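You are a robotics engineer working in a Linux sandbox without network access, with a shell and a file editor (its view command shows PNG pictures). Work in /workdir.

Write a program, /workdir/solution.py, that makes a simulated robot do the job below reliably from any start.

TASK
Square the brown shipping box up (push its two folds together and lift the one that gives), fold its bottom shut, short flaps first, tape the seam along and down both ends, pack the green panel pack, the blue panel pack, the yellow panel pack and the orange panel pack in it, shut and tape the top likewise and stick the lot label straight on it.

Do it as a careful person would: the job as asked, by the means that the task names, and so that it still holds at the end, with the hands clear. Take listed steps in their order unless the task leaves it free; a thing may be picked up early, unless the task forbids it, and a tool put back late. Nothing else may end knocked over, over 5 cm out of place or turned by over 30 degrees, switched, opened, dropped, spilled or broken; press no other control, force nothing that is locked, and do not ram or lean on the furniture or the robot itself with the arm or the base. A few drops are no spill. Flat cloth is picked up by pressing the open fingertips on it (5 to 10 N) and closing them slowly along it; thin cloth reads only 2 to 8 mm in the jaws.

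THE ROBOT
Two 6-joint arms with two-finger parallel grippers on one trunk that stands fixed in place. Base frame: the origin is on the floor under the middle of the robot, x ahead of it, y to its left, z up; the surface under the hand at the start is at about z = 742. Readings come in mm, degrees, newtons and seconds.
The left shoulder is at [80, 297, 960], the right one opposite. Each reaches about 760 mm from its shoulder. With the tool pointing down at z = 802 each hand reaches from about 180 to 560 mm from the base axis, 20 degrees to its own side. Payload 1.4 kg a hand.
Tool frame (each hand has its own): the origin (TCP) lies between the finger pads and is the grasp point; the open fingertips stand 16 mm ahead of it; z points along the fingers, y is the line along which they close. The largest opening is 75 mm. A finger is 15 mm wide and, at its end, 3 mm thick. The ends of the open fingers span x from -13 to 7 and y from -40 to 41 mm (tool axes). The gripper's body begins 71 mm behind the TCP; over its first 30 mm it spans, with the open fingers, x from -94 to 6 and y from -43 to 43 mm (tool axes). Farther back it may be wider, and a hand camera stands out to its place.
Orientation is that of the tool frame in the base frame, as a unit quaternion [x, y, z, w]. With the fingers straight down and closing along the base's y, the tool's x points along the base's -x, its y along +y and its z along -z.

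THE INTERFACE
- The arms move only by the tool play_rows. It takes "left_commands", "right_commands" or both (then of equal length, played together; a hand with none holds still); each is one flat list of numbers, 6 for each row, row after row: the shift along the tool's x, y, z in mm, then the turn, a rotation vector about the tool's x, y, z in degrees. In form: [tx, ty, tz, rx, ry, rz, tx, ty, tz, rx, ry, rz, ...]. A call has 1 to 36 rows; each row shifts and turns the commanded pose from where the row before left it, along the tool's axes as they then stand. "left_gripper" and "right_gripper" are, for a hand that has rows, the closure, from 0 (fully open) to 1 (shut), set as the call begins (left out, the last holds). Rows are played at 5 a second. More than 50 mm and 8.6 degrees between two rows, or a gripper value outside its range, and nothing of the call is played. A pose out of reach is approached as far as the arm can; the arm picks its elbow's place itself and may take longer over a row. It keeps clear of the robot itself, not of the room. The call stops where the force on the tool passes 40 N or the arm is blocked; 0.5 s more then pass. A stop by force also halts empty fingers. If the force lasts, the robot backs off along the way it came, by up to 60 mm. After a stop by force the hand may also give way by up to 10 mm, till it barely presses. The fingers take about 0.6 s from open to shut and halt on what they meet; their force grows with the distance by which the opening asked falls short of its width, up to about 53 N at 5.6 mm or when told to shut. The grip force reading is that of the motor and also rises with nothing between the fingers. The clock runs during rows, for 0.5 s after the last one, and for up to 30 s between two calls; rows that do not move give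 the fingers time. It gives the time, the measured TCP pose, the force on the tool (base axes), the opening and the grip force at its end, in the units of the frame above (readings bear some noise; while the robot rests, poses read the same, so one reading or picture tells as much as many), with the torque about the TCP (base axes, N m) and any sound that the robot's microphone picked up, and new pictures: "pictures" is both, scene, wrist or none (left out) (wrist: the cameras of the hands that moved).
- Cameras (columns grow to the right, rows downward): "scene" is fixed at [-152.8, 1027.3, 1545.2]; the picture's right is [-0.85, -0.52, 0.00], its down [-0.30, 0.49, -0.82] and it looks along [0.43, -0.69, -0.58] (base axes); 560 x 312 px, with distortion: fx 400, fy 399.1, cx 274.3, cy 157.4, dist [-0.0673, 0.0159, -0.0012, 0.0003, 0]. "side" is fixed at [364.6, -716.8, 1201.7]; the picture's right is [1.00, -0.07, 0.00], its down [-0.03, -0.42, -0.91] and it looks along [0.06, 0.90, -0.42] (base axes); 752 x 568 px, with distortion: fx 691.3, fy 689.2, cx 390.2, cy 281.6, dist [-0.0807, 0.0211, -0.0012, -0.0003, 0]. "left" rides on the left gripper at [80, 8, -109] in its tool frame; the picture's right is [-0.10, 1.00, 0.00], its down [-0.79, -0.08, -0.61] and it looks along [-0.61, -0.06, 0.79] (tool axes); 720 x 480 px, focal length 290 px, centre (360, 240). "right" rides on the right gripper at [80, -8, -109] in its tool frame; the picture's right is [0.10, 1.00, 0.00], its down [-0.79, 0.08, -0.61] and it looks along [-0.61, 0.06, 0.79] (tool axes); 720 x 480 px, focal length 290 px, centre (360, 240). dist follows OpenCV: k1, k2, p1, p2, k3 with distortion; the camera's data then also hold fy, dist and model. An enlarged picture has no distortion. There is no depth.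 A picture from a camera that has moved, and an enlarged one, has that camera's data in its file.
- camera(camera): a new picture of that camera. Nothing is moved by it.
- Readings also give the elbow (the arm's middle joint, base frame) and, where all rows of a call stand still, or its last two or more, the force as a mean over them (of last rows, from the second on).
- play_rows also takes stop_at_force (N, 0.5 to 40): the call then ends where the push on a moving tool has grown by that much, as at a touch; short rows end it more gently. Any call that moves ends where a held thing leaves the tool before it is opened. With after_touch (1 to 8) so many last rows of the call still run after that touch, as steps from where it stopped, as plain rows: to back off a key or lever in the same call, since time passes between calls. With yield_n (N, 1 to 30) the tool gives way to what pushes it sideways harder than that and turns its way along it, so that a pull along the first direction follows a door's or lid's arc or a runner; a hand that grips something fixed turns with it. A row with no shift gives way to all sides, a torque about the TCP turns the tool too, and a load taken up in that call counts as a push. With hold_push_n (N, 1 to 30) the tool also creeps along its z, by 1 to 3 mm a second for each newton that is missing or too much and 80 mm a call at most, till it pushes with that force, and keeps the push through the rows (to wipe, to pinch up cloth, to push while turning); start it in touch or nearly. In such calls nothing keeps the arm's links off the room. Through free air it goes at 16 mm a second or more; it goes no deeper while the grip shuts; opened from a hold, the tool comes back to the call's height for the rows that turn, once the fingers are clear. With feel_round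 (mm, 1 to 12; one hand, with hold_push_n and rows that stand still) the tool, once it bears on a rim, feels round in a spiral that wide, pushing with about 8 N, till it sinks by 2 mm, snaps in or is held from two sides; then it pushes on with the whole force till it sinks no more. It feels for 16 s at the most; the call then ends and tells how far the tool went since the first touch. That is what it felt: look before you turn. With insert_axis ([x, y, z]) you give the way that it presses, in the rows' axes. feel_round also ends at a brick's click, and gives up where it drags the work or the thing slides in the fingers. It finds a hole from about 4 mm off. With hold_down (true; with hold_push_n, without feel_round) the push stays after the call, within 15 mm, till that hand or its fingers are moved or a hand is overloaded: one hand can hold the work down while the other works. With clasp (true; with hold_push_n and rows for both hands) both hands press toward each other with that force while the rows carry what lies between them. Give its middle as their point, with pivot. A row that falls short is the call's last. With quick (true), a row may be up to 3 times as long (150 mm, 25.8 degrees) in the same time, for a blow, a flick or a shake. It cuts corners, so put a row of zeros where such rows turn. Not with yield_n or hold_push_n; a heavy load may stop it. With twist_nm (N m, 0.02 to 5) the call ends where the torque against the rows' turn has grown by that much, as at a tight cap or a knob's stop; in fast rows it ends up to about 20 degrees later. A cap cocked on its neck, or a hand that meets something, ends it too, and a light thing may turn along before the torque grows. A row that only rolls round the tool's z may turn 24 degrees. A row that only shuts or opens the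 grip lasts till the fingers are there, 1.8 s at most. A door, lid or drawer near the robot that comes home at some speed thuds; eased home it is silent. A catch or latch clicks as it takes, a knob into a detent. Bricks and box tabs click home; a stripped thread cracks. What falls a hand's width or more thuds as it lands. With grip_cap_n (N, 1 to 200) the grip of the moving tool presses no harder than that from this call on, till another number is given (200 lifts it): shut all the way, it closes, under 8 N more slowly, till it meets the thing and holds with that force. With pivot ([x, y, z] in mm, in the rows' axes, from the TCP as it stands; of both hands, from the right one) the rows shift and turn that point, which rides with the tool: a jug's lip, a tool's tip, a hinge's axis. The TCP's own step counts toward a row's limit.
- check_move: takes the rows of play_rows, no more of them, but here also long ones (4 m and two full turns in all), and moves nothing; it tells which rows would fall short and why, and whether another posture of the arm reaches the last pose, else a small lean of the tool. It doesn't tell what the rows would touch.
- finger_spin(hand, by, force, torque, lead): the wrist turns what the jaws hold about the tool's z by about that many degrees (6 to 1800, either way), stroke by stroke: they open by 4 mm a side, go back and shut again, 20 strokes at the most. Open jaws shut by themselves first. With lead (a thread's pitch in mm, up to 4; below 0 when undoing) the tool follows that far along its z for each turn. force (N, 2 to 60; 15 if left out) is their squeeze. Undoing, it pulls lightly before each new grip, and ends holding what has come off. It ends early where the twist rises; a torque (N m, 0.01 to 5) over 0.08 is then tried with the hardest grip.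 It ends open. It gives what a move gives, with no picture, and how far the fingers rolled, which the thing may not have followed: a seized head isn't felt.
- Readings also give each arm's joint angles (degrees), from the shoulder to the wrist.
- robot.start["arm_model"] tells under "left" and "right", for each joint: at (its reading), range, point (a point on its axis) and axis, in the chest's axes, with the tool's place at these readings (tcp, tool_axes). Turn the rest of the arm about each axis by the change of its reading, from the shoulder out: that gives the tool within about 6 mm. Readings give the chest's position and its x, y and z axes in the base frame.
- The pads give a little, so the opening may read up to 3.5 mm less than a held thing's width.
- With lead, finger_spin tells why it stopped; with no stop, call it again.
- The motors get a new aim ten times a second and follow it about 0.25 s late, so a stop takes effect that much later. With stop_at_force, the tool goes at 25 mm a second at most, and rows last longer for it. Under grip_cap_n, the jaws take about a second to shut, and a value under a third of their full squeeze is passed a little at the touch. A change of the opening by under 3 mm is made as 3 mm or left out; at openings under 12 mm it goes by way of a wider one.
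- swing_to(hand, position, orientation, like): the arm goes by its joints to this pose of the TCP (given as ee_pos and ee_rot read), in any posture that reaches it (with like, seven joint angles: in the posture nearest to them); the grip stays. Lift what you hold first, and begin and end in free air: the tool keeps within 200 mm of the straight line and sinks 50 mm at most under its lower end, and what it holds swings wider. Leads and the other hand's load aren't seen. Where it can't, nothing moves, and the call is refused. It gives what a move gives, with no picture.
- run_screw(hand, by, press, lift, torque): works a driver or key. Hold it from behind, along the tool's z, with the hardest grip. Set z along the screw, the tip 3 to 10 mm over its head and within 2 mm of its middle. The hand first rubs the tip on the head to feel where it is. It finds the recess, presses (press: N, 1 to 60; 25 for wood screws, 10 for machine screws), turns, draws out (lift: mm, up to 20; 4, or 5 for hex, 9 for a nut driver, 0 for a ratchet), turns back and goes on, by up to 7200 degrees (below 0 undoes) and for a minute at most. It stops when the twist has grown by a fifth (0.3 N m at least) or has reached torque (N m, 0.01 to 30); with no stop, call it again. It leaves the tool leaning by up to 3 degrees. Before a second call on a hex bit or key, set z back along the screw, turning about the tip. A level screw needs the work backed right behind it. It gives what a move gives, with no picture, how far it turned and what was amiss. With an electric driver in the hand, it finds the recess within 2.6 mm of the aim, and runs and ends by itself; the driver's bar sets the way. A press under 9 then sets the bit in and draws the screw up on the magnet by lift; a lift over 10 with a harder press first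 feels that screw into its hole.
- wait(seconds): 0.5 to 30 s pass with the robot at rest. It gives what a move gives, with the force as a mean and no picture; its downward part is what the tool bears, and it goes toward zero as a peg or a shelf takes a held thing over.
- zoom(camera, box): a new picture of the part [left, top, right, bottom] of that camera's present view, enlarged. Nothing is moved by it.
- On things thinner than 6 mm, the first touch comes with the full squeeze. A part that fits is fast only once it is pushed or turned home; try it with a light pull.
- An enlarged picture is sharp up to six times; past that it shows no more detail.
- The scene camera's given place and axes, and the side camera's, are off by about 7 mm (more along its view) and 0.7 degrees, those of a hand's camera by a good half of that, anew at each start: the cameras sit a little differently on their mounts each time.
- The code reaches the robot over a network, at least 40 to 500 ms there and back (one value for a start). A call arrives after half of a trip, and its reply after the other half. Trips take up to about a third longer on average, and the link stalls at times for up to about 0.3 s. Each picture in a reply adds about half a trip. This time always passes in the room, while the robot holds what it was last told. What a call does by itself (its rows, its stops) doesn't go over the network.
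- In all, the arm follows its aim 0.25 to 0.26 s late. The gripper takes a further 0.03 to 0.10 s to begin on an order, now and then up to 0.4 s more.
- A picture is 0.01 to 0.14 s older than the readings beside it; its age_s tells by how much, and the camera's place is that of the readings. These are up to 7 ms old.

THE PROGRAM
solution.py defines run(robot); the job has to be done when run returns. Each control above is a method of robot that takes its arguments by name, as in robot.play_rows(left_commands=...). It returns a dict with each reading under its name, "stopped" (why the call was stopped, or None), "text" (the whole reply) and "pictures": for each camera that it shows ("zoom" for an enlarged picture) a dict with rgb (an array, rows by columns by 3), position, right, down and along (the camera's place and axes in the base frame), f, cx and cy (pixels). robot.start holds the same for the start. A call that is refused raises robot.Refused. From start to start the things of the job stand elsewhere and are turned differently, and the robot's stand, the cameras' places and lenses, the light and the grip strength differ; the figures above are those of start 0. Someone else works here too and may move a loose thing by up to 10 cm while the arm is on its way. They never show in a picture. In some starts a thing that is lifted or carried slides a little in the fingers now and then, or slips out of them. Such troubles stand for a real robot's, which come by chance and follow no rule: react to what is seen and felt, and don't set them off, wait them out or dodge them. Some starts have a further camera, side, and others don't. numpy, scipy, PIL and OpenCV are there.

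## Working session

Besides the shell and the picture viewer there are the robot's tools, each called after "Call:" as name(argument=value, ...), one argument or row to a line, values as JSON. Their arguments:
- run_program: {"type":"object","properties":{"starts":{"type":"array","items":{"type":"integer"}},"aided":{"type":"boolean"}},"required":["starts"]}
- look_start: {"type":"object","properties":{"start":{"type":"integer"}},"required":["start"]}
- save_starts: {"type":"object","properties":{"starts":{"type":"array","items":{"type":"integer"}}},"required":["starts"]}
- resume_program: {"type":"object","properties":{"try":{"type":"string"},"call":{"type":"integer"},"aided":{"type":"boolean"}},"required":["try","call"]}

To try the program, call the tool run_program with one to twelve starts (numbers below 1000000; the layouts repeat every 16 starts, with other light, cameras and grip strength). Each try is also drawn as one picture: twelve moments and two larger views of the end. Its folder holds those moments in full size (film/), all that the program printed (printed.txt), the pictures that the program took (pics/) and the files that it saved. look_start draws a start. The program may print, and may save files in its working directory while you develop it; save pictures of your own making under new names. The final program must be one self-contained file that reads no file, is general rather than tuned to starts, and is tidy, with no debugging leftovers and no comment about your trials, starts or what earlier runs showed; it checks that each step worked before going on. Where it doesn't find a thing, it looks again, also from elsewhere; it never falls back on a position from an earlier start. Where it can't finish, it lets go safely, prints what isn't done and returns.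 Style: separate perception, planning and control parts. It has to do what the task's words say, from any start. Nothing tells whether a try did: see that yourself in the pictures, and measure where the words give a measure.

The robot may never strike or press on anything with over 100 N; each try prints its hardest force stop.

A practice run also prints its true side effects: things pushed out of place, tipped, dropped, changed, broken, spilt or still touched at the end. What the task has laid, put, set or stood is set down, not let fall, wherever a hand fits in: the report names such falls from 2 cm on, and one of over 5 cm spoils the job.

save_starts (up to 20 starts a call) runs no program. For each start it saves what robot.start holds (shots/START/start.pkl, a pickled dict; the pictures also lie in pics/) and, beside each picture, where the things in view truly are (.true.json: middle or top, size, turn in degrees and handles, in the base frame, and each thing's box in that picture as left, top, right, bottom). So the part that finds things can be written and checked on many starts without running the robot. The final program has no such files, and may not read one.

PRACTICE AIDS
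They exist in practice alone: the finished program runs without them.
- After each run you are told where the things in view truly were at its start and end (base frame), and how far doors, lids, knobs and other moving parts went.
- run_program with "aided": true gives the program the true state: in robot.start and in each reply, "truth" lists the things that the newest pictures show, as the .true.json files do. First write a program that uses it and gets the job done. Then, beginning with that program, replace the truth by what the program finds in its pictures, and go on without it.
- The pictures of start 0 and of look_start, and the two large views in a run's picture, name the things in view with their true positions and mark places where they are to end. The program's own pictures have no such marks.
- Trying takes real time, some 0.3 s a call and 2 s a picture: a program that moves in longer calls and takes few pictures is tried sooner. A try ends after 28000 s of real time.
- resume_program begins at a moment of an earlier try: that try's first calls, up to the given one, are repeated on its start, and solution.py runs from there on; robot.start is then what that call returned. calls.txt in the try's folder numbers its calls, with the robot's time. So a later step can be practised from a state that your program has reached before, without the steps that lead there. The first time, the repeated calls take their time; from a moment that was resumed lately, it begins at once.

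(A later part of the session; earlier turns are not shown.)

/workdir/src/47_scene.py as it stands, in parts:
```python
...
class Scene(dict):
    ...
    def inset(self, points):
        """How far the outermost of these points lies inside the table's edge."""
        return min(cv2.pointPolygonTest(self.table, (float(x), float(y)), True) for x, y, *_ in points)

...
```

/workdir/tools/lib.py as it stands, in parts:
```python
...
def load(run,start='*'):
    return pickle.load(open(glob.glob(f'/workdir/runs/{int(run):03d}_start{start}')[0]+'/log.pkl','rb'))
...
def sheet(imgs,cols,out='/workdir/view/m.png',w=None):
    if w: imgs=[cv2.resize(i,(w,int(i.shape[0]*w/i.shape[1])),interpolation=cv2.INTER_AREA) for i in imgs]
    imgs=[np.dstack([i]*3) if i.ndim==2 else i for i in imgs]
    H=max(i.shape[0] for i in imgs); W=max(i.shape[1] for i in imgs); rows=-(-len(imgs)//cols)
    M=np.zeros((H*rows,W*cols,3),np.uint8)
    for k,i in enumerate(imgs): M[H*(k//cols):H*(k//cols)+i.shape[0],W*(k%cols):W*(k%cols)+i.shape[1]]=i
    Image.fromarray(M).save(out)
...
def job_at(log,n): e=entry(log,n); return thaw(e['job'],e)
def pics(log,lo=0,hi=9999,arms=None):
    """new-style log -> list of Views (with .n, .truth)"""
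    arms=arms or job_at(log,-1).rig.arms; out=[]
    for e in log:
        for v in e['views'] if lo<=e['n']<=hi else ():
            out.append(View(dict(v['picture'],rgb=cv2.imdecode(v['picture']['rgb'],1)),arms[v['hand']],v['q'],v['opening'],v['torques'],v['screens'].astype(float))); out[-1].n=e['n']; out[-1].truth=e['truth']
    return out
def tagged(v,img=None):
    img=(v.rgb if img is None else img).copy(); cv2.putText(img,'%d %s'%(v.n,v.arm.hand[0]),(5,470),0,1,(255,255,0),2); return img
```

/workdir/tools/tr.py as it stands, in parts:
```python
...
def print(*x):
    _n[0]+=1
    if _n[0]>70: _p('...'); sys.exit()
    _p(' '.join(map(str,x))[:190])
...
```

```bash
cd /workdir && cat src/65_planner.py
```

```text
# ======================================================================================
# Planning: choosing places, grips and attitudes
# ======================================================================================

AMPLE = 20.0        # a rating, in mm to spare, that needs no bettering
GUN_LIFT = 145.0
PACK_OPENING, GUN_OPENING = 58.0, 60.0
HANDLING = {'tape gun': (GUN_OPENING, 200), **dict.fromkeys(PACK_COLOURS, (PACK_OPENING, 12))}     # opening and grip force


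class Motion:
    """One hand's waypoints, with its opening and what it holds."""

    def __init__(self, hand, steps, opening=0, load=None):
        self.hand, self.steps, self.opening, self.load = hand, [as_step(step) for step in steps], opening, load


def best(options, rating, enough=AMPLE):
    """The first option that rates well enough, else the best, and its rating; `rating(option, floor)` may give up at the floor."""
    choice, top = None, -np.inf
    for option in options:
        score = rating(option, top)
        if score > top:
            choice, top = option, score
        if top >= enough:
            break
    return choice, top


def need(choice, score, what, least=-3):
    if score < least:
        raise Setback('there is no room or reach to ' + what)
    return choice


def moved_much(before, after, distance=10, angle=6):
    return (before.gap(after) > vec(distance, angle)).any()


def facing_robot(x, y):
    """The box's pose at a place, turned so that both hands can clasp its ends."""
    return flat_pose((x, y, MAT_Z), -90 + y / 7)


def footprint(pose, size, centre=(0, 0, 0)):
    """Low spheres that cover a rectangle on the table."""
    xs, ys = (np.linspace(-1, 1, int(length / 28) + 1) * (length / 2 - 16) for length in size[:2])
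    return np.array([(*(pose @ (centre[0] + x, centre[1] + y, 0))[:2], TABLE_Z + 30, 24) for x in xs for y in ys])


class Planner:
    """Chooses among the ways to do a piece of work by their reach and clearance."""

    def __init__(self, arms, scene):
        self.arms, self.scene = arms, scene
        self.missed = []        # the tool poses of grips that have failed

    def space(self, *without, spheres=None):
        return Space(self.scene.blocks(*without), spheres)

    def spheres(self, motion, step):
        arm = self.arms[motion.hand]
        return Body(arm, motion.opening, motion.load and motion.load.spheres).spheres(arm.angles_for(step.pose)[0])

    def swept(self, motions):
        return np.vstack([self.spheres(motion, step) for motion in motions for step in motion.steps])

    def rate(self, motion, floor=-np.inf, space=None, touched=None):
        """What a motion has to spare in reach and clearance; near the fingertips it may come close to what it touches."""
        score = AMPLE
        for step in motion.steps:
            score = min(score, 3 * self.arms[motion.hand].angles_for(step.pose, step.forces(motion.load))[1])
            if score <= floor:
                return score
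        for step, surface in zip(motion.steps, touched or itertools.repeat(None)) if space else ():
            spheres = self.spheres(motion, step)
            gaps = space.arm_gaps(spheres)
            if surface:
                from_tip = np.linalg.norm(spheres[:, :3] - step.pose @ step.at, axis=1)
                gaps = np.minimum(gaps, surface.gaps(spheres) + np.maximum(0, 25 - .3 * from_tip))
            score = min(score, gaps.min())
            if score <= floor:
                break
        return score

    def choose(self, motions, space, touched=None):
        return best(motions, partial(self.rate, space=space, touched=touched))

    def over_table(self, *without):
        """The obstacles for a hand that works right down at the table top."""
        return Space(self.scene.blocks(*without)[1:])

    def in_the_way(self, spheres):
        low = spheres[spheres[:, 2] - spheres[:, 3] < GUN_Z + 45]
        return [name for name in MOVABLE
                if name in self.scene and self.scene[name].pose and Space(self.scene[name].blocks()).gaps(low).min() < 5]

    # ---- looking

    def viewpoint(self, hand, point, bearing, space, distance=340, steepness=48):
        """A tool pose whose camera sees a point in the free part of its picture, looking about along this bearing."""
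        def pose(turned, tilted, nearer, roll):
            ray = level(bearing + turned) * cosd(steepness + tilted) - EZ * sind(steepness + tilted)
            R = axes(ray, level(bearing + turned + 90)) @ turn(EZ, roll) @ turn(EX, -20)
            return Pose(point - ray * distance * (1 - nearer / 100), R) @ self.arms[hand].mount().inv()
        changes = sorted(itertools.product((0, 20, -20, 40, -40, 65, -65), (0, -10, 10, -20), (0, 15), (0, 30, -30, 60, -60)),
                         key=lambda change: np.abs(change) @ (1, 2, 1.5, .6))
        motion = need(*self.choose((Motion(hand, [pose(*change)], WIDEST) for change in changes), space), 'look at the work', 5)
        return motion.steps[0].pose

    # ---- the box

    def roll(self, tube, spot, hand, space, first=0):
        pitches = sorted(range(94, 131, 3), key=lambda pitch: abs(pitch - 113))
        return self.choose((Motion(hand, rolling_path(tube, spot, hand, pitch)[first:], CLASP_OPENING) for pitch in pitches), space)

    def flip(self, box, spot, hand, space):
        options = itertools.product((130, 150, 110), (180, 160, 200, 140), (118, 105, 131, 144, 157, 92))
        return self.choose((Motion(hand, flipping_path(box, spot, hand, *option)) for option in options), space)

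    def shove(self, box, spot, hand, space):
        options = itertools.product((180, 150, 210), (92, 270, 110, 250))
        return self.choose((Motion(hand, shoving_path(box, spot, hand, *option)) for option in options), space)

    def align(self, tube, goal, hand, space):
        return self.choose((Motion(hand, aligning_path(tube, goal, hand, pitch), WIDEST) for pitch in (140, 125, 155, 170)), space)

    def spin(self, box, goal, hand, space, ends=False):
        way = np.sign(wrap(goal.yaw - box.yaw))
        stations = [box.blend(at_height(goal, box.p[2]), part) for part in (0, 0, 0, .25, .5, .75, 1, 1, 1)]
        presses = [(0, 22), (0, 0)] + [(1, 0)] * 5 + [(0, 0), (0, 22)]
        normal = unit(wall_push(stations[4], hand, way, ends, DOWN, 1).push)
        motions = (Motion(hand, [wall_push(at, hand, way, ends, R, *press) for at, press in zip(stations, presses)])
                   for R in attitudes(normal, (45, 30, 10), (0, 25, -25, 45, -45)))
        return self.choose(motions, space, [Space(standing_box(box.p[2], 90, 90).blocks(at)) for at in stations])

    def both(self, way, start, goal, *without, **options):
        """Both hands' motions in moving the box, and their joint rating."""
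        motions, scores = zip(*(way(start, goal, hand, self.space('box', *without), **options) for hand in HANDS))
        return list(motions), min(scores)

    def work_at(self, spot):
        """The main motions of all the work on the standing box at this spot."""
        motions = self.both(self.flip, spot, spot, *MOVABLE)[0] + self.both(self.roll, spot, spot, *MOVABLE, first=8)[0]
        for rim in (UPTURNED_RIM, UPRIGHT_RIM):
            box, turned = at_height(spot, rim), flat_pose(at_height(spot, rim).p, TAPING_YAW)
            motions += [Motion(hand, [short_flap(box, hand, -30, 55), short_flap(box, hand, 160, 45, 4.5), long_flap(box, hand, -10, 0, 95),
                                      long_flap(box, hand, -10), long_flap(box, hand, 20, 9), long_flap(box, hand, 90, 7)]) for hand in HANDS]
            steps = [stroke[-1] for stroke in taping_strokes(turned, WORK_GRIP).values()]
            motions.append(Motion('right', steps, 22, Load(self.scene['tape gun'], WORK_GRIP)))
        load = Load(pack('blue'), Pose((-4, 0, -4), DOWN))
        slots = [(x, y, MAT_Z + 7 + 40 * layer) for x, y, layer in PACK_SLOTS]
        return motions + [self.packing(box, HANDS[k // 2], load, slot)[0] for k, slot in enumerate(slots)]

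    def work_spot(self):
        """Where the box is to stand for all the work on it, and the room that this work takes, as spheres."""
        space, plans = self.space('box', *MOVABLE), []
        for x, y in itertools.product((395, 380, 410, 425), (-20, 0, -40, 20, -55)):
            spot = facing_robot(x, y)
            motions = self.work_at(spot)
            room = np.vstack([self.swept(motions), (x, y, TABLE_Z + 30, np.hypot(HALF_LENGTH, HALF_WIDTH) + 15)])
            score = min(self.scene.inset([spot.p]) - 80, *(self.rate(motion, space=space) for motion in motions))
            plans.append((score - 1.5 * len(self.in_the_way(room)), spot, room))
        score, spot, room = max(plans, key=lambda plan: plan[0])
        return need(spot, score, 'work on the box', -15), room

    def squaring(self, flat, goal, shift, spot, floor=-np.inf):
        """The rating of squaring the box up after drawing it to a goal, and the room that this takes."""
        tube, strokes = goal @ Pose(EX * shift), squaring_strokes(goal, shift)
        motions = [Motion(hand, path[::-8], HOOK_OPENING * (hand == 'right')) for stroke in strokes.values() for hand, path in stroke.items()]
        motions += [Motion(hand, [fold_pinch(goal, 2, 0, 12)[hand], fold_pinch(goal, 30, 16)[hand]]) for hand in HANDS]
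        motions += [Motion(hand, dragging_path(flat, goal, hand)[3:6:2]) for hand in HANDS if goal is not flat]
        space = self.over_table('box', *MOVABLE)
        lying = footprint(goal, *sleeve().bulk[0])
        score = min(self.scene.inset(lying) + 25, AMPLE if goal is flat else space.gaps(lying).min() + 15)
        for motion in motions:
            score = min(score, self.rate(motion, floor, space)) if score > floor else score
        if score <= floor:
            return score, None
        rolls, rolling = self.both(self.roll, tube, spot, *MOVABLE)
        room = [self.swept(motions + rolls), footprint(tube, *sleeve(90).bulk[0])]
        if goal is not flat:
            passed = np.vstack([footprint(flat.blend(goal, part), *sleeve().bulk[0]) for part in (.35, .7, 1)])
            room.append(passed[Space(sleeve().blocks(flat.moved(EZ * 22))).gaps(passed) > -20])
        return min(score, rolling), np.vstack(room)

    def squaring_plan(self, flat, spot, may_drag):
        """Where to draw the flat box, how far to shift it as it opens, and the room needed."""
        options = [(flat, shift) for shift in (0, 30, 60, 90, 120)]
        for x, y, shift in itertools.product((400, 420, 440, 460), range(30, -151, -30), (0, 50, 100)) if may_drag else ():
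            options.append((facing_robot(x, y) @ Pose(-EX * shift), shift))

        def cost(goal, shift):
            return abs(shift) / 60 + (0 if goal is flat else 3 + flat.gap(goal)[0] / 60)

        def rating(option, floor):
            score, room = self.squaring(flat, *option, spot, floor + cost(*option)) if 12 - cost(*option) > floor else (floor, None)
            return floor if room is None else min(score, 12) - cost(*option) - 3 * len(self.in_the_way(room))
        (goal, shift), _ = best(sorted(options, key=lambda option: cost(*option)), rating)
        return goal, shift, self.squaring(flat, goal, shift, spot)[1]

    def rolling_start(self, tube, spot):
        """Where to shove the lying sleeve so that it can be stood up from there."""
        def rating(goal, floor):
            lying = footprint(goal, *sleeve(90).bulk[0])
            score = min(self.both(self.roll, goal, spot, *MOVABLE)[1], self.over_table('box', *MOVABLE).gaps(lying).min() + 15, 10)
            cost = tube.gap(goal)[0] / 25
            return min(score, self.both(self.align, tube, goal, *MOVABLE)[1]) - cost if score - cost > floor else floor
        return best((facing_robot(x, y) for x in (425, 400, 450) for y in range(30, -121, -30)), rating)[0]

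    def steadying(self, box, load):
        """Where the left fingertips hold the box down beside the seam while the gun passes."""
        strokes = taping_strokes(box, load.grip)
        passing = Motion('right', strokes['over'][-1:] + strokes['along'][:-1] + strokes['down'][1::5] + strokes['down'][2:3] + strokes['cut'][-1:], 22, load)
        spots = [box @ (x, 58, 1.5) for x in (-40, 0, 40)]
        motions = (Motion('left', [touch(spot - R[:, 2] * 22, -EZ, R, 0, 8), touch(spot, -EZ, R), touch(spot, -EZ, R, 18)])
                   for spot in spots for R in attitudes(-box.R[:, 1]) + attitudes(box.R[:, 0]))
        top = Space(standing_box(box.p[2], 90, 90).blocks(box))
        return self.choose(motions, self.space('box', spheres=self.swept([passing])), [top] * 3)

    # ---- loose things

    def gripping(self, thing, pose, hand, grip, floor=-np.inf):
        """The rating of a grip on a thing that lies at this pose."""
        tool, lift = pose @ grip, GUN_LIFT if grip is WORK_GRIP else 55
        return self.rate(Motion(hand, [tool, withdrawn(tool, lift)], HANDLING[thing.name][0]), floor, self.over_table(thing.name))

    def opening(self, hand, thing, tool):
        """How wide there is room to open the fingers round a thing."""
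        space, least = self.over_table(thing.name), HANDLING[thing.name][0]
        return best((least + 14, least + 7, least), lambda mm, _: space.gaps(placed_spheres(tool, hand_spheres(mm))).min(), 6)[0]

    def hover(self, hand, tool, heights):
        """A pose above this one, at the first of these heights that is well in reach."""
        return best((withdrawn(tool, height) for height in heights), lambda pose, _: self.rate(Motion(hand, [pose])))[0]

    def carry_grip(self, gun, *places):
        """The most upright grip that takes the gun from where it lies to these places."""
        def rating(grip, floor):
            return min(self.gripping(gun, pose, 'right', grip, floor) for pose in (gun.pose, *places))
        return need(*best(CARRY_GRIPS, rating, 10), 'grip the tape gun', -8)

    def pack_grip(self, thing, hand, tilts):
        """The best grip on a lying pack, among those that have not failed where it lies, and its rating."""
        grips = [grip for grip in pack_grips(thing, hand, tilts)
                 if not upended(thing) and all(moved_much(thing.pose @ grip, tool) for tool in self.missed)]
        rating = partial(self.gripping, thing, thing.pose, hand)
        grip, _ = best(grips, lambda grip, _: rating(grip) - 12 * np.linalg.norm(grip.R[:2, 2]))
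        return grip, rating(grip) if grip else -np.inf

    def freeing(self, thing, hand):
        """A place near a hemmed-in or upended pack where it can be gripped, and the fingertips' motion that pushes it there."""
        space = self.over_table(thing.name)

        def nudge(way, distance):
            goal = thing.pose @ Pose(way * distance)
            motions = (Motion(hand, nudging_path(thing, way, distance, R)) for R in attitudes(goal.R @ way, (5, 30), (0, 20, -20, 35, -35)))
            return goal, *self.choose(motions, space, [Space(thing.blocks(at)) for at in [thing.pose] * 2 + [goal] * 3])

        def rating(option, floor):
            way = [thing.pose @ Pose(np.multiply(*option) * part) for part in (.3, .65, 1)]
            passed = np.vstack([placed_spheres(pose, thing.spheres) for pose in way])
            score = min(self.scene.inset(passed) - 10, space.gaps(passed).min() + 10)
            grips = pack_grips(thing, hand, ANY_TILT) if score > floor else ()
            score = min(score, best(grips, partial(self.gripping, thing, way[-1], hand), 5)[1])
            return min(score, nudge(*option)[2] + 4) if score > floor else score
        options = ((way, distance) for distance in ((80,) if upended(thing) else (30, 60, 90, 130)) for way in (EY, -EY, EX, -EX))
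        return nudge(*need(*best(options, rating, 5), 'push the %s clear' % title(thing.name), -5))[:2]

    def packing(self, box, hand, load, slot):
        for apex in (215, 320, 600):
            motion, score = self.choose((Motion(hand, packing_path(box, hand, load, slot, tilt, apex), 46, load) for tilt in (15, 22, 30, 38)), None)
            if score > 3:
                break
        return motion, score

    def parking(self, thing, hand, grips, room, bearings):
        """The nearest place outside the room where a thing can lie, turned from the arm's line by one of these bearings."""
        for other in (self.scene[name] for name in MOVABLE if name in self.scene and name != thing.name):
            if other.pose:
                room = np.vstack([room, placed_spheres(other.pose, np.column_stack([cuboid((24, 56, 0)), [30] * 8]))])
        room = room[room[:, 2] - room[:, 3] < GUN_Z + 50]
        space, poses = Space(self.scene.blocks(thing.name)[1:], room), []
        for x, y, bearing in itertools.product(range(180, 620, 20), range(140, 760, 20), bearings):
            place = vec(x, y * SIDE[hand], thing.z)
            poses.append(flat_pose(place, heading(outward(hand, place)) + bearing))

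        def rating(pose, floor):
            spheres = placed_spheres(pose, thing.spheres)
            score = self.scene.inset(spheres) - 10
            score = min(score, space.gaps(spheres).min()) if score > floor else score
            for grip in grips:
                score = min(score, self.gripping(thing, pose, hand, grip, floor)) if score > floor else score
            return score
        poses.sort(key=lambda pose: vec(1, .5) @ thing.source.gap(pose))
        return need(*best(poses, rating), 'put the %s aside' % title(thing.name), 0)

    # ---- the label

    def label_place(self, box, grip):
        """Where on the box's top, lengthwise beside the seam, and at what pitch the left hand can lay the label."""
        top, others = Space(self.scene['box'].blocks()), self.space('box')

        def rating(option, floor):
            over, *_, laid = label_lowering(*option)
            ways = [laid @ flat_pose((0, 0, 0), yaw) @ grip for yaw in (-6, 6)] + [over @ grip] + label_leaving(laid @ grip)[1:]
            return self.rate(Motion('left', ways), floor, others, [top] * 3)
        return best(itertools.product([box @ flat_pose((0, y, 3), yaw) for y in (37, -37) for yaw in (-90, 90)], (24, 30, 36, 42)), rating, 11)

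    def label_pinch(self, label, box):
        """The bearing, the way round and the tilt with which the left hand pinches the label's free end."""
        space, feeder = self.space('lot label'), Space(label.blocks()[:1])

        def rating(option, floor):
            path = peeling_path(label.pose, label_grip(*option))
            score = self.rate(Motion('left', path, LABEL_OPENING), floor, space, [feeder] * len(path))
            return min(score, self.label_place(box, label_grip(*option[:2]))[1]) if score > floor else score
        options = itertools.product((0, 15, -15, 30, -30, 45, -45), (-1, 1), (18, 24, 30, 36))
        return best(sorted(options, key=lambda option: abs(option[0]) + 8 * option[1] + 2 * option[2]), rating, 11)

    def dabbing(self, place, left_arm):
        """The right hand's attitude for pressing the label on while the left hand still holds it."""
        top, space = Space(self.scene['box'].blocks()), self.space('box', spheres=left_arm)
        return best(attitudes(-place.R[:, 1], (20, 35, 50)), lambda R, floor: self.rate(Motion('right', label_dab(place, R, 25)[:3]), floor, space, [top] * 3))
```

```bash
cd /workdir && cat src/70_control.py dev/harness.py dev/x6.py
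```

```text
# ======================================================================================
# Control: moving the hands
# ======================================================================================

ROWS_PER_CALL = 36


class Rig:
    """Moves the hands by their true poses and keeps the latest readings."""

    def __init__(self, robot):
        self.robot, self.reading = robot, robot.start
        self.arms = {hand: Arm(hand) for hand in HANDS}
        self.aim = {hand: self.read_pose(hand) for hand in HANDS}
        self.last = dict.fromkeys(HANDS)
        self.loads = dict.fromkeys(HANDS)
        self.unsure = dict.fromkeys(HANDS, False)

    def read_pose(self, hand):
        return Pose(self.reading[hand + '_ee_pos'], Rotation.from_quat(self.reading[hand + '_ee_rot']).as_matrix())

    def angles(self, hand):
        return np.array(self.reading[hand + '_joint angles'])[[0, 1, 3, 4, 5, 6]]

    def asked(self, hand):
        return self.arms[hand].inverse(self.aim[hand])[0]

    def opening(self, hand):
        return self.reading[hand + '_width']

    def torques(self, hand):
        """Outside torques on the joints, from how far the motors trail their command."""
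        return np.clip((self.angles(hand) - self.asked(hand)) / JOINT_GIVE, -3, 3)

    def tool(self, hand):
        """Where the tool truly is."""
        return self.arms[hand].correction(self.angles(hand), self.torques(hand)) @ self.read_pose(hand)

    def weight(self, hand):
        return Step(None).forces(self.loads[hand])

    def target(self, hand):
        """The true pose that the present command stands for."""
        return self.last[hand].pose if self.last[hand] else self.arms[hand].pose_at(self.asked(hand), self.weight(hand))

    def angles_for(self, hand, goal):
        step = as_step(goal)
        return self.arms[hand].angles_for(step.pose, step.forces(self.loads[hand]))

    def look(self, *hands):
        """New pictures from these hands' cameras, once they have come to rest."""
        self.play({hand: [self.aim[hand]] for hand in hands}, pictures='wrist')
        return [View(self.reading['pictures'][hand], self.arms[hand], self.angles(hand), self.opening(hand), self.torques(hand),
                     Body(self.arms[OTHER[hand]], self.opening(OTHER[hand])).spheres(self.angles(OTHER[hand]))) for hand in hands]

    def call(self, control, **arguments):
        try:
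            self.reading = getattr(self.robot, control)(**arguments)
        except self.robot.Refused as refusal:
            self.last = dict.fromkeys(HANDS)
            raise Setback('a move was refused (%s)' % refusal) from refusal

    def play(self, commands, openings=None, **options):
        """Plays commanded poses, one a row."""
        count = max(map(len, commands.values()))
        commands = {hand: poses + poses[-1:] * (count - len(poses)) for hand, poses in commands.items()}
        for first in range(0, count, ROWS_PER_CALL):
            parts = {hand: [self.aim[hand]] + poses[first:first + ROWS_PER_CALL] for hand, poses in commands.items()}
            arguments = {hand + '_gripper': 1 - float(mm) / WIDEST for hand, mm in (openings or {}).items() if mm is not None}
            for hand, poses in parts.items():
                steps = [a.inv() @ b for a, b in zip(poses, poses[1:])]
                arguments[hand + '_commands'] = [float(x) for step in steps for x in (*step.p, *to_rotvec(step.R))]
            self.call('play_rows', **arguments, **options)
            self.aim.update({hand: poses[-1] for hand, poses in parts.items()})
            stopped = self.reading['stopped']
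            if stopped or 'hand out of reach' in self.reading['text']:
                for hand, poses in parts.items():
                    self.doubt_aim(hand, stopped and self.aim_after_stop(hand, poses))
                    if re.search(hand + ' hand.*left the tool', stopped or ''):
                        self.loads[hand] = None
                raise Setback('a move was ' + (stopped or 'out of reach').split(';')[0])

    def doubt_aim(self, hand, likely=None):
        """Takes the command to be this pose, or else the one that would hold the free arm where it is."""
        arm, q = self.arms[hand], self.angles(hand)
        self.aim[hand] = likely or arm.forward(q - JOINT_GIVE * arm.torques(q, self.weight(hand)))
        self.last[hand], self.unsure[hand] = None, True

    def aim_after_stop(self, hand, poses):
        """A touch leaves the command on the rows' line, as far along as the tool got; other stops leave it at the tool."""
        if 'now the measured one' in self.reading['stopped']:
            return self.read_pose(hand)
        named = re.search(r'row (\d+)', self.reading['stopped'])
        last = min(int(named.group(1)), len(poses) - 1) if named else len(poses) - 1
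        first = max(last - 3, 0) if named else 0
        line = [poses[i].blend(poses[i + 1], part) for i in range(first, last) for part in np.linspace(0, 1, 11)]
        now = self.read_pose(hand)
        return min(line[::-1] or poses[:1], key=lambda pose: np.hypot(*(pose.gap(now) * vec(1, 3))))

    def resync(self, hand):
        """In free air: makes the robot's commanded pose the known one again."""
        aim, self.unsure[hand] = self.aim[hand], False
        self.call('swing_to', hand=hand, position=aim.p.tolist(), orientation=Rotation.from_matrix(aim.R).as_quat().tolist(),
                  like=list(self.reading[hand + '_joint angles']))

    def follow(self, paths, openings=None, step=30, spin=6, rest=0, **options):
        """Leads the hands through their waypoints together, `step` mm and `spin` degrees a row at most."""
        at = {hand: self.last[hand] or Step(self.target(hand)) for hand in paths}
        drift = {hand: self.asked(hand) - self.angles_for(hand, at[hand])[0] for hand in paths}
        commands = {hand: [] for hand in paths}
        for i in range(max(map(len, paths.values()))):
            to = {hand: as_step(path[min(i, len(path) - 1)]) for hand, path in paths.items()}
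            count = 1
            for hand in paths:
                now, then = (commands[hand] or [self.aim[hand]])[-1], self.arms[hand].forward(self.angles_for(hand, to[hand])[0])
                count = max(count, int(np.ceil(np.max(now.gap(then) / vec(step, spin)))))
            for hand in paths:
                for part in np.arange(1, count + 1) / count:
                    q = self.angles_for(hand, at[hand].blend(to[hand], part))[0] + drift[hand] * (1 - part) * (i == 0)
                    commands[hand].append(self.arms[hand].command(q))
            at = to
        self.last.update(at)
        self.play({hand: poses + poses[-1:] * rest for hand, poses in commands.items()}, openings, **options)

    def move(self, hand, *waypoints, **options):
        self.follow({hand: waypoints}, **options)

    def shift(self, hand, by, **options):
        self.move(hand, self.target(hand).moved(by), **options)

    def grip(self, hand, opening, rows=3, **options):
        self.play({hand: [self.aim[hand]] * rows}, {hand: opening}, **options)

    def overshoot(self, hand):
        """How far the pressing point of the tool lies beyond its intended place, along its push."""
        step = self.last[hand]
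        return (self.tool(hand) @ step.at - step.pose @ step.at) @ unit(step.push)

    def sweep(self, routes, openings=None, pace=1.0):
        """Leads the arms by their joints through lists of joint angles."""
        commands = {}
        for hand, route in routes.items():
            if self.unsure[hand]:
                self.resync(hand)
            arm = self.arms[hand]
            commands[hand], at, self.last[hand] = [], self.asked(hand), None
            for q in route:
                probe = [arm.command(at + (q - at) * part) for part in np.linspace(0, 1, 21)]
                count = int(np.ceil(max(1, 20 * np.max([a.gap(b) / vec(42, 8) / pace for a, b in zip(probe, probe[1:])]))))
                commands[hand] += [arm.command(at + (q - at) * (k + 1) / count) for k in range(count)]
                commands[hand] += commands[hand][-1:] * (q is not route[-1])
                at = q
        self.play(commands, openings)

    def body(self, hand, opening=None):
        return Body(self.arms[hand], self.opening(hand) if opening is None else opening, self.loads[hand] and self.loads[hand].spheres)

    def spheres(self, hand):
        return self.body(hand).spheres(self.angles(hand))

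    def travel(self, hand, goal, blocks, opening=None):
        """Takes a hand through free air to a pose, clear of the blocks and of the other arm."""
        arm, pose, space = self.arms[hand], as_step(goal).pose, Space(blocks, self.spheres(OTHER[hand]))
        ends = arm.angles_for(self.target(hand))[0], arm.angles_for(pose)[0]
        before = self.opening(hand)
        after = before if opening is None else opening
        tight = abs(after - before) > 8 and min(space.clearance(self.body(hand, max(before, after)), q) for q in ends) < 12
        if tight and after < before:
            self.grip(hand, after, 2)
        route = find_route(self.body(hand, min(before, after) if tight else max(before, after)), space, *ends)
        route = [q - JOINT_GIVE * arm.torques(q, self.weight(hand)) for q in route[:-1]] + [self.angles_for(hand, pose)[0]]
        self.sweep({hand: route}, None if tight else {hand: opening}, .7 if self.loads[hand] else 1)
        if self.tool(hand).gap(pose)[0] > 25:
            self.doubt_aim(hand)
            raise Setback('something holds the %s arm back' % hand)
        if tight and after > before:
            self.grip(hand, after, 2)

    def settle(self, hand, tolerance=1.0, goal=None):
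        """Nudges a resting hand until it is truly where it was sent."""
        goal = goal or self.target(hand)
        for _ in range(2):
            tool, target = self.tool(hand), self.target(hand)
            if not tolerance < np.max(tool.gap(goal) / vec(1, .7)) < 10:
                break
            self.move(hand, Pose(target.p + goal.p - tool.p, goal.R @ tool.R.T @ target.R))




# ---------------------------------------------------------------- development harness
import pickle, time, traceback, io, sys, zlib
np.set_printoptions(precision=1, suppress=True, linewidth=200)
class _P(pickle.Pickler):
    def persistent_id(s,o):
        if isinstance(o,Spy): return '<robot>'
        if isinstance(o,dict) and 'left_ee_pos' in o: return '<reading>'
        if isinstance(o,View): return '<view>'
        n=getattr(o,'__name__',None) if callable(o) else None
        return n if n and globals().get(n) is o else None
def freeze(o):
    f=io.BytesIO(); _P(f).dump(o); return zlib.compress(f.getvalue())
def thaw(b,spy=None,reading=None):
    class U(pickle.Unpickler):
        def persistent_load(s,n): return spy if n=='<robot>' else reading if n=='<reading>' else None if n=='<view>' else globals()[n]
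    return U(io.BytesIO(zlib.decompress(b))).load()
class Spy:
    def __init__(s,robot):
        s.r=robot; s.start=robot.start; s.Refused=robot.Refused; s.n=0; s.log=[]; s.truth={}; s.cpu=time.process_time(); s.job=None
        if RESUME: s.n=RESUME['n']; s.truth=RESUME['truth']
        s.note(robot.start,'start',{})
    def note(s,r,what,kw):
        for t in r.get('truth') or []:
            k=t['name'].replace('brown shipping ','')
            if s.truth.get(k)!=t: s.truth[k]=t
        e={k:v for k,v in {**(s.job.rig.reading if s.job and what in('camera','zoom') else {}),**r}.items() if k not in('truth','pictures','text','arm_model') and 'chest' not in k}
        f=sys._getframe(); where=[]
        while f:
            if f.f_globals is globals() and f.f_code.co_name not in("note","call","f","run",'persist','play','follow','move','sweep','<lambda>','w','<module>','<listcomp>'): where.append(f.f_code.co_name)
            f=f.f_back
        e.update(n=s.n,what=what,truth=dict(s.truth),fresh=[t['name'].replace('brown shipping ','') for t in r.get('truth') or []],args={k:(len(v)//6 if 'commands' in k else v) for k,v in kw.items()},where=where[::-1],say=[],views=[])
        s.log.append(e)
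    def snap(s):
        if s.job: s.log[-1].update(job=freeze(s.job),step=s.step)
    def __getattr__(s,name):
        def f(**kw):
            cpu=time.process_time()-s.cpu
            if 'job' not in s.log[-1]: s.snap()
            r=getattr(s.r,name)(**kw); s.n+=1; s.note(r,name,kw); s.log[-1]['cpu']=cpu; s.cpu=time.process_time()
            return r
        return f
def say(*a): SPY.log[-1]['say'].append(' '.join(str(round(x,2) if isinstance(x,float) else x) for x in a))
def _tap(owner,name,after):
    old=owner[name] if isinstance(owner,dict) else getattr(owner,name)
    def w(*a,**k):
        r=old(*a,**k); after(r,*a,**k); return r
    owner.__setitem__(name,w) if isinstance(owner,dict) else setattr(owner,name,w)
def _keep(r,v,picture,arm,q,opening,torques=0,screens=()):
    if type(SPY.r).__name__=='Mock': return
    jpg=cv2.imencode('.jpg',v.rgb,[cv2.IMWRITE_JPEG_QUALITY,93,cv2.IMWRITE_JPEG_SAMPLING_FACTOR,cv2.IMWRITE_JPEG_SAMPLING_FACTOR_444])[1]
    SPY.log[-1]['views'].append(dict(picture=dict(picture,rgb=jpg),hand=arm.hand,q=q,opening=opening,torques=torques,screens=np.float32(screens)))
def _print(*a): say('PRINT',*a); sys.stdout.write('[%d] %s\n'%(SPY.n,' '.join(map(str,a))[:130]))
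def run(robot):
    global SPY, print
    SPY=spy=Spy(robot); print=_print
    _tap(View,'__init__',_keep)
    if robot.start.get('truth'): _tap(Rig,'look',lambda r,*a:spy.step and spy.camera(camera='scene'))
    _tap(globals(),'recognise',lambda r,t,*a,**k:say('see',t.name,*((r[1].pose.p,round(r[1].pose.yaw,1),r[1].joints,'share',float(r[1].share),'doubt',float(r[1].doubt)) if r else('NOT FOUND',))))
    _tap(globals(),'fit_shape',lambda r,*a,**k:sys._getframe(2).f_code.co_name.startswith(('confirm','check')) and say('conf',r.pose.p,round(r.pose.yaw,1),r.joints,'share',float(r.share),'doubt',float(r.doubt)))
    _tap(globals(),'need',lambda r,c,score,what,*a:say('need',what,float(score)))
    _tap(Rig,'overshoot',lambda r,g,h:say('overshoot',h,float(r)))
    _tap(Worker,'check_load',lambda r,w,h:say('load',r,w.rig.loads[h].grip.p))
    job=thaw(RESUME['job'],spy,dict(RESUME['read'],text='')) if RESUME else Job(spy)
    job.rig.last=dict.fromkeys(HANDS); spy.job=job; steps=job.steps(); spy.step=FIRST if FIRST is not None else RESUME['step'] if RESUME else 0
    try:
        if 'main' in globals(): return main(job)
        while spy.step<min(len(steps),LAST+1):
            say('STEP',spy.step,steps[spy.step][0]); spy.snap()
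            job.persist(steps[spy.step][1]); spy.step+=1
        spy.snap()
        print('reached step',spy.step,'t',job.rig.reading['time'])
    except Exception as e:
        say(traceback.format_exc()[-1500:] if not isinstance(e,Failure) else '')
        print('EXC step',spy.step,repr(e)[:100]); print([f'{f.name}:{f.lineno}' for f in traceback.extract_tb(e.__traceback__)][-5:])
        if type(robot).__name__=='Mock' and not isinstance(e,Failure): raise
    finally:
        if 'job' not in spy.log[-1]: spy.snap()
        pickle.dump(spy.log,open('log.pkl','wb'))
def peek(cam='scene',at=(420,-10,880),half=85):
    p=SPY.camera(camera=cam)['pictures'][cam]
    d=np.array(at)-p['position']; z=d@p['along']; c=p['cx']+p['f']*(d@p['right'])/z; r=p['cy']+p['f']*(d@p['down'])/z
    h=p['f']*half*3/z
    SPY.zoom(camera=cam,box=[int(c-h),int(r-h*.8),int(c+h),int(r+h*.8)])
def slow(rows):
    global ROWS_PER_CALL
    ROWS_PER_CALL=rows
    _tap(Rig,'call',lambda r,*a,**k:peek())
def main(job):
    box=job.scene['box'].pose; start,top=-10,166
    slow(2)
    job.rig.follow({hand: [short_flap(box, hand, a, force=np.clip((a - start) / 5, 0, 4.5)) for a in range(start, 61, 10)] for hand in HANDS}, step=10)
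```

```bash
cd /workdir && cat tools/lib.py | head -80; python3 tools/tr.py 090 179 -t gun | tail -32 | cut -c1-220
```

```text
# offline helpers: exec the src modules, load logs, build Views
import glob,pickle,sys,os,json,time
for _f in sorted(glob.glob('/workdir/src/*.py')): exec(compile(open(_f).read(),_f,'exec'))
np.set_printoptions(precision=1, suppress=True, linewidth=200)
from PIL import Image
def load(run,start='*'):
    return pickle.load(open(glob.glob(f'/workdir/runs/{int(run):03d}_start{start}')[0]+'/log.pkl','rb'))
def arms_of(errors):
    arms={h:Arm(h) for h in HANDS}
    for h in HANDS: arms[h].errors=np.array(errors[h],float)
    return arms
def views_of(log,arms=None):
    """{call: View} for hand pictures and their zooms"""
    arms=arms or arms_of(log[-1]['errors']); out={}; last=None
    for k,e in enumerate(log):
        if 'left_joint angles' in e: last=e
        elif last is None: last=e['read']
        for c,p in (e.get('pictures') or {}).items():
            h=c if c in HANDS else None
            if c=='zoom':
                h=[h for h in HANDS if np.linalg.norm(np.array(p['position'])-last[h+'_ee_pos'])<150]; h=h[0] if h else None
            if h: out[(e.get('n',k),c)]=View(p,arms[h],np.array(last[h+'_joint angles'])[[0,1,3,4,5,6]],last[h+'_width'])
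    for a in arms.values():
        g=[v.rgb[400:450,200:500].mean((0,1)) for (n,c),v in out.items() if v.arm is a and c!='zoom']
        if g: a.grey=np.mean(g,0)
    return out
def ortho(view,frame,xr,yr,res=.5):
    xs=np.arange(*xr,res); ys=np.arange(yr[1],yr[0],-res); X,Y=np.meshgrid(xs,ys)
    px,d=view.project(frame@np.stack([X,Y,0*X],-1)); px[d<5]=-10
    return cv2.remap(view.rgb,px.astype(np.float32),None,cv2.INTER_LINEAR)
def grid(img,xr,yr,res=.5,step=20):
    img=img.copy()
    for x in range(int(np.ceil(xr[0]/step))*step,int(xr[1]),step):
        c=int((x-xr[0])/res); img[::3,c]=(0,255,255); cv2.putText(img,str(x),(c+1,10),0,.33,(255,255,0))
    for y in range(int(np.ceil(yr[0]/step))*step,int(yr[1]),step):
        r=int((yr[1]-y)/res)-1; img[r,::3]=(0,255,255); cv2.putText(img,str(y),(0,r-1),0,.33,(255,255,0))
    return img
def sheet(imgs,cols,out='/workdir/view/m.png',w=None):
    if w: imgs=[cv2.resize(i,(w,int(i.shape[0]*w/i.shape[1])),interpolation=cv2.INTER_AREA) for i in imgs]
    imgs=[np.dstack([i]*3) if i.ndim==2 else i for i in imgs]
    H=max(i.shape[0] for i in imgs); W=max(i.shape[1] for i in imgs); rows=-(-len(imgs)//cols)
    M=np.zeros((H*rows,W*cols,3),np.uint8)
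    for k,i in enumerate(imgs): M[H*(k//cols):H*(k//cols)+i.shape[0],W*(k%cols):W*(k%cols)+i.shape[1]]=i
    Image.fromarray(M).save(out)
def triangulate(pairs):
    A=np.zeros((3,3)); b=np.zeros(3)
    for v,px in pairs:
        d=v.rays(px); P=np.eye(3)-np.outer(d,d); A+=P; b+=P@v.pose.p
    p=np.linalg.solve(A,b); return p,[round(float(np.linalg.norm(v.project(p)[0]-px)),1) for v,px in pairs]
def draw(view,shape,s,img=None,col=(255,0,255)):
    img=view.rgb.copy() if img is None else img
    for parts in shape.layers(*s.joints).values():
        for p in parts:
            px,d=view.project(s.pose@p)
            if d.min()>10: cv2.polylines(img,[cv2.convexHull(np.round(px*8).astype(np.int32))],True,col,1,cv2.LINE_AA,3)
    return img
MC=dict(table=(0,70,40),neutral=(110,110,110),green=(0,255,0),card=(200,160,110),red=(255,0,0),orange=(255,128,0),yellow=(255,255,0),blue=(0,80,255),white=(255,255,255))
def classes(v):
    im=np.zeros_like(v.rgb)
    for k,c in MC.items(): im[v.masks[k]>0]=c
    im[v.clear==0]//=3; return im
import io,zlib
class Spy: pass
def thaw(b,reading=None):
    class U(pickle.Unpickler):
        def persistent_load(s,n): return reading if n=='<reading>' else None if n[0]=='<' else globals()[n]
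    return U(io.BytesIO(zlib.decompress(b))).load()
def entry(log,n): return [e for e in log if e['n']==n][0] if n>=0 else log[n]
def job_at(log,n): e=entry(log,n); return thaw(e['job'],e)
def pics(log,lo=0,hi=9999,arms=None):
    """new-style log -> list of Views (with .n, .truth)"""
    arms=arms or job_at(log,-1).rig.arms; out=[]
    for e in log:
        for v in e['views'] if lo<=e['n']<=hi else ():
            out.append(View(dict(v['picture'],rgb=cv2.imdecode(v['picture']['rgb'],1)),arms[v['hand']],v['q'],v['opening'],v['torques'],v['screens'].astype(float))); out[-1].n=e['n']; out[-1].truth=e['truth']
    return out
def tagged(v,img=None):
    img=(v.rgb if img is None else img).copy(); cv2.putText(img,'%d %s'%(v.n,v.arm.hand[0]),(5,470),0,1,(255,255,0),2); return img
       ov left 1.76 | ov right -6.41
75 169s square>part_folds LR   
       ov left 4.62 | ov right 8.88
82 183s square>see_box>watch_box    
       see box [424.1 -46.9 743.8] -102.4 [17.7] share 0.89 doubt 0.63
86 190s square>raise_fold>confirm_box    
       conf [429.5 -46.2 743.6] -103.5 [17.9] share 0.95 doubt 1.42
98 226s square>see_box>watch_box    
       see box [416.6 -71.9 739.5] -101.7 [87.] share 0.87 doubt 0.44 | STEP 2 stand it bottom up
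102 229s stand_up>see_box>watch_box    
       see box [417.1 -71.8 739.1] -101.4 [87.1] share 0.88 doubt 0.49 | need turn the sleeve -4.97
106 243s move_box>perform>confirm_box    
       conf [416.  -72.4 742. ] -99.0 [88.6] share 0.92 doubt 0.96
111 259s stand_up>see_box>watch_box    
       see box [425.4 -88.8 739.6] -104.9 [87.] share 0.83 doubt 0.47 | need stand the box up -4.8
115 271s move_box>perform>confirm_box    
       conf [427.1 -90.  741.9] -99.3 [87.1] share 0.85 doubt 0.85
121 289s stand_up>see_box>watch_box    
       see box [391.4 -55.5 917.2] -96.3 [ 2.3 -0.6 -2.9  2.3  0.5] share 0.94 doubt 0.88 | STEP 3 fold the bottom shut
125 292s box_on_spot>see_box>watch_box    
       see box [391.  -55.5 917.1] -96.6 [ 2.4 -0.7 -3.3  3.6 -0.1] share 0.93 doubt 0.85
129 300s fold_bottom>confirm_box    
       conf [392.3 -55.6 918.5] -97.5 [ 4.   2.8  5.2  1.1 -1.1] share 1.0 doubt 0.75
135 318s fold_bottom>see_box>watch_box    
       see box [391.3 -56.1 916.1] -97.1 [ 1.8 83.9 82.3  4.2 -3. ] share 0.96 doubt 0.65
139 328s fold_bottom>fold_long LR   
       ov left 4.71 | ov right 4.54
140 329s fold_bottom>fold_long LR   
       ov left -7.01 | ov right -6.39
141 330s fold_bottom>fold_long LR   
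       ov left -6.92 | ov right -6.14
...
```

```bash
cd /workdir && cat > /tmp/a.py <<'E'
exec(open('/workdir/tools/lib.py').read())
log=load(90,179)
for e in log[-130:]:
    if e['say']: print(e['n'],[s[:100] for s in e['say']])
job=job_at(log,-1)
print(job.scene.table)
print(log[-1]['truth'].get('tape gun'))
print(job.scene.inset([(154,-670)]))
E
python3 /tmp/a.py | cut -c1-400 | (head -14; echo ...; tail -22)
```

```text
786 ['see tape gun NOT FOUND', 'PRINT Trying again: the tape gun is not to be seen.']
787 ['need look at the work 20.0']
788 ['need look at the work 20.0']
791 ['see box [393.6 -52.3 844.6] -49.4 [-1.6 77.9 78.  52.8 49. ] share 0.92 doubt 0.69']
815 ['see tape gun NOT FOUND']
839 ['see tape gun NOT FOUND', 'PRINT Trying again: the tape gun is not to be seen.']
840 ['need look at the work 20.0']
841 ['need look at the work 20.0']
844 ['see box [393.3 -52.  844.8] -49.5 [-2.3 77.2 78.5 53.1 49. ] share 0.93 doubt 0.59']
868 ['see tape gun NOT FOUND']
892 ['see tape gun NOT FOUND', '', "PRINT EXC step 11 Setback('the tape gun is not to be seen')", "PRINT ['run:2653', 'persist:1920', 'tape:2425', 'locate:2029', 'find:1989']"]
[[ 836.  460.]
 [ 800.  464.]
 [ 756.  468.]
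...
```

```bash
cd /workdir && cat > /tmp/a.py <<'E'
exec(open('/workdir/tools/lib.py').read())
log=load(90,179)
job=job_at(log,-1)
print(job.scene.table.astype(int).tolist())
print(log[-1]['truth'].get('tape gun'))
print(job.scene.inset([(154,-670)]))
vs=[v for v in pics(log,845,892) if v.arm.hand=='right']
sheet([tagged(v) for v in vs],3,w=480)
E
python3 /tmp/a.py | cut -c1-700
```

```text
[[836, 460], [800, 464], [756, 468], [360, 496], [292, 500], [248, 500], [244, 496], [224, 448], [220, 432], [216, 380], [204, 192], [200, 128], [164, -564], [164, -580], [168, -660], [172, -704], [176, -724], [180, -728], [220, -752], [288, -792], [340, -796], [460, -800], [728, -804], [752, -804], [764, -800], [832, 288], [836, 376]]
None
-14.847862350973038
```

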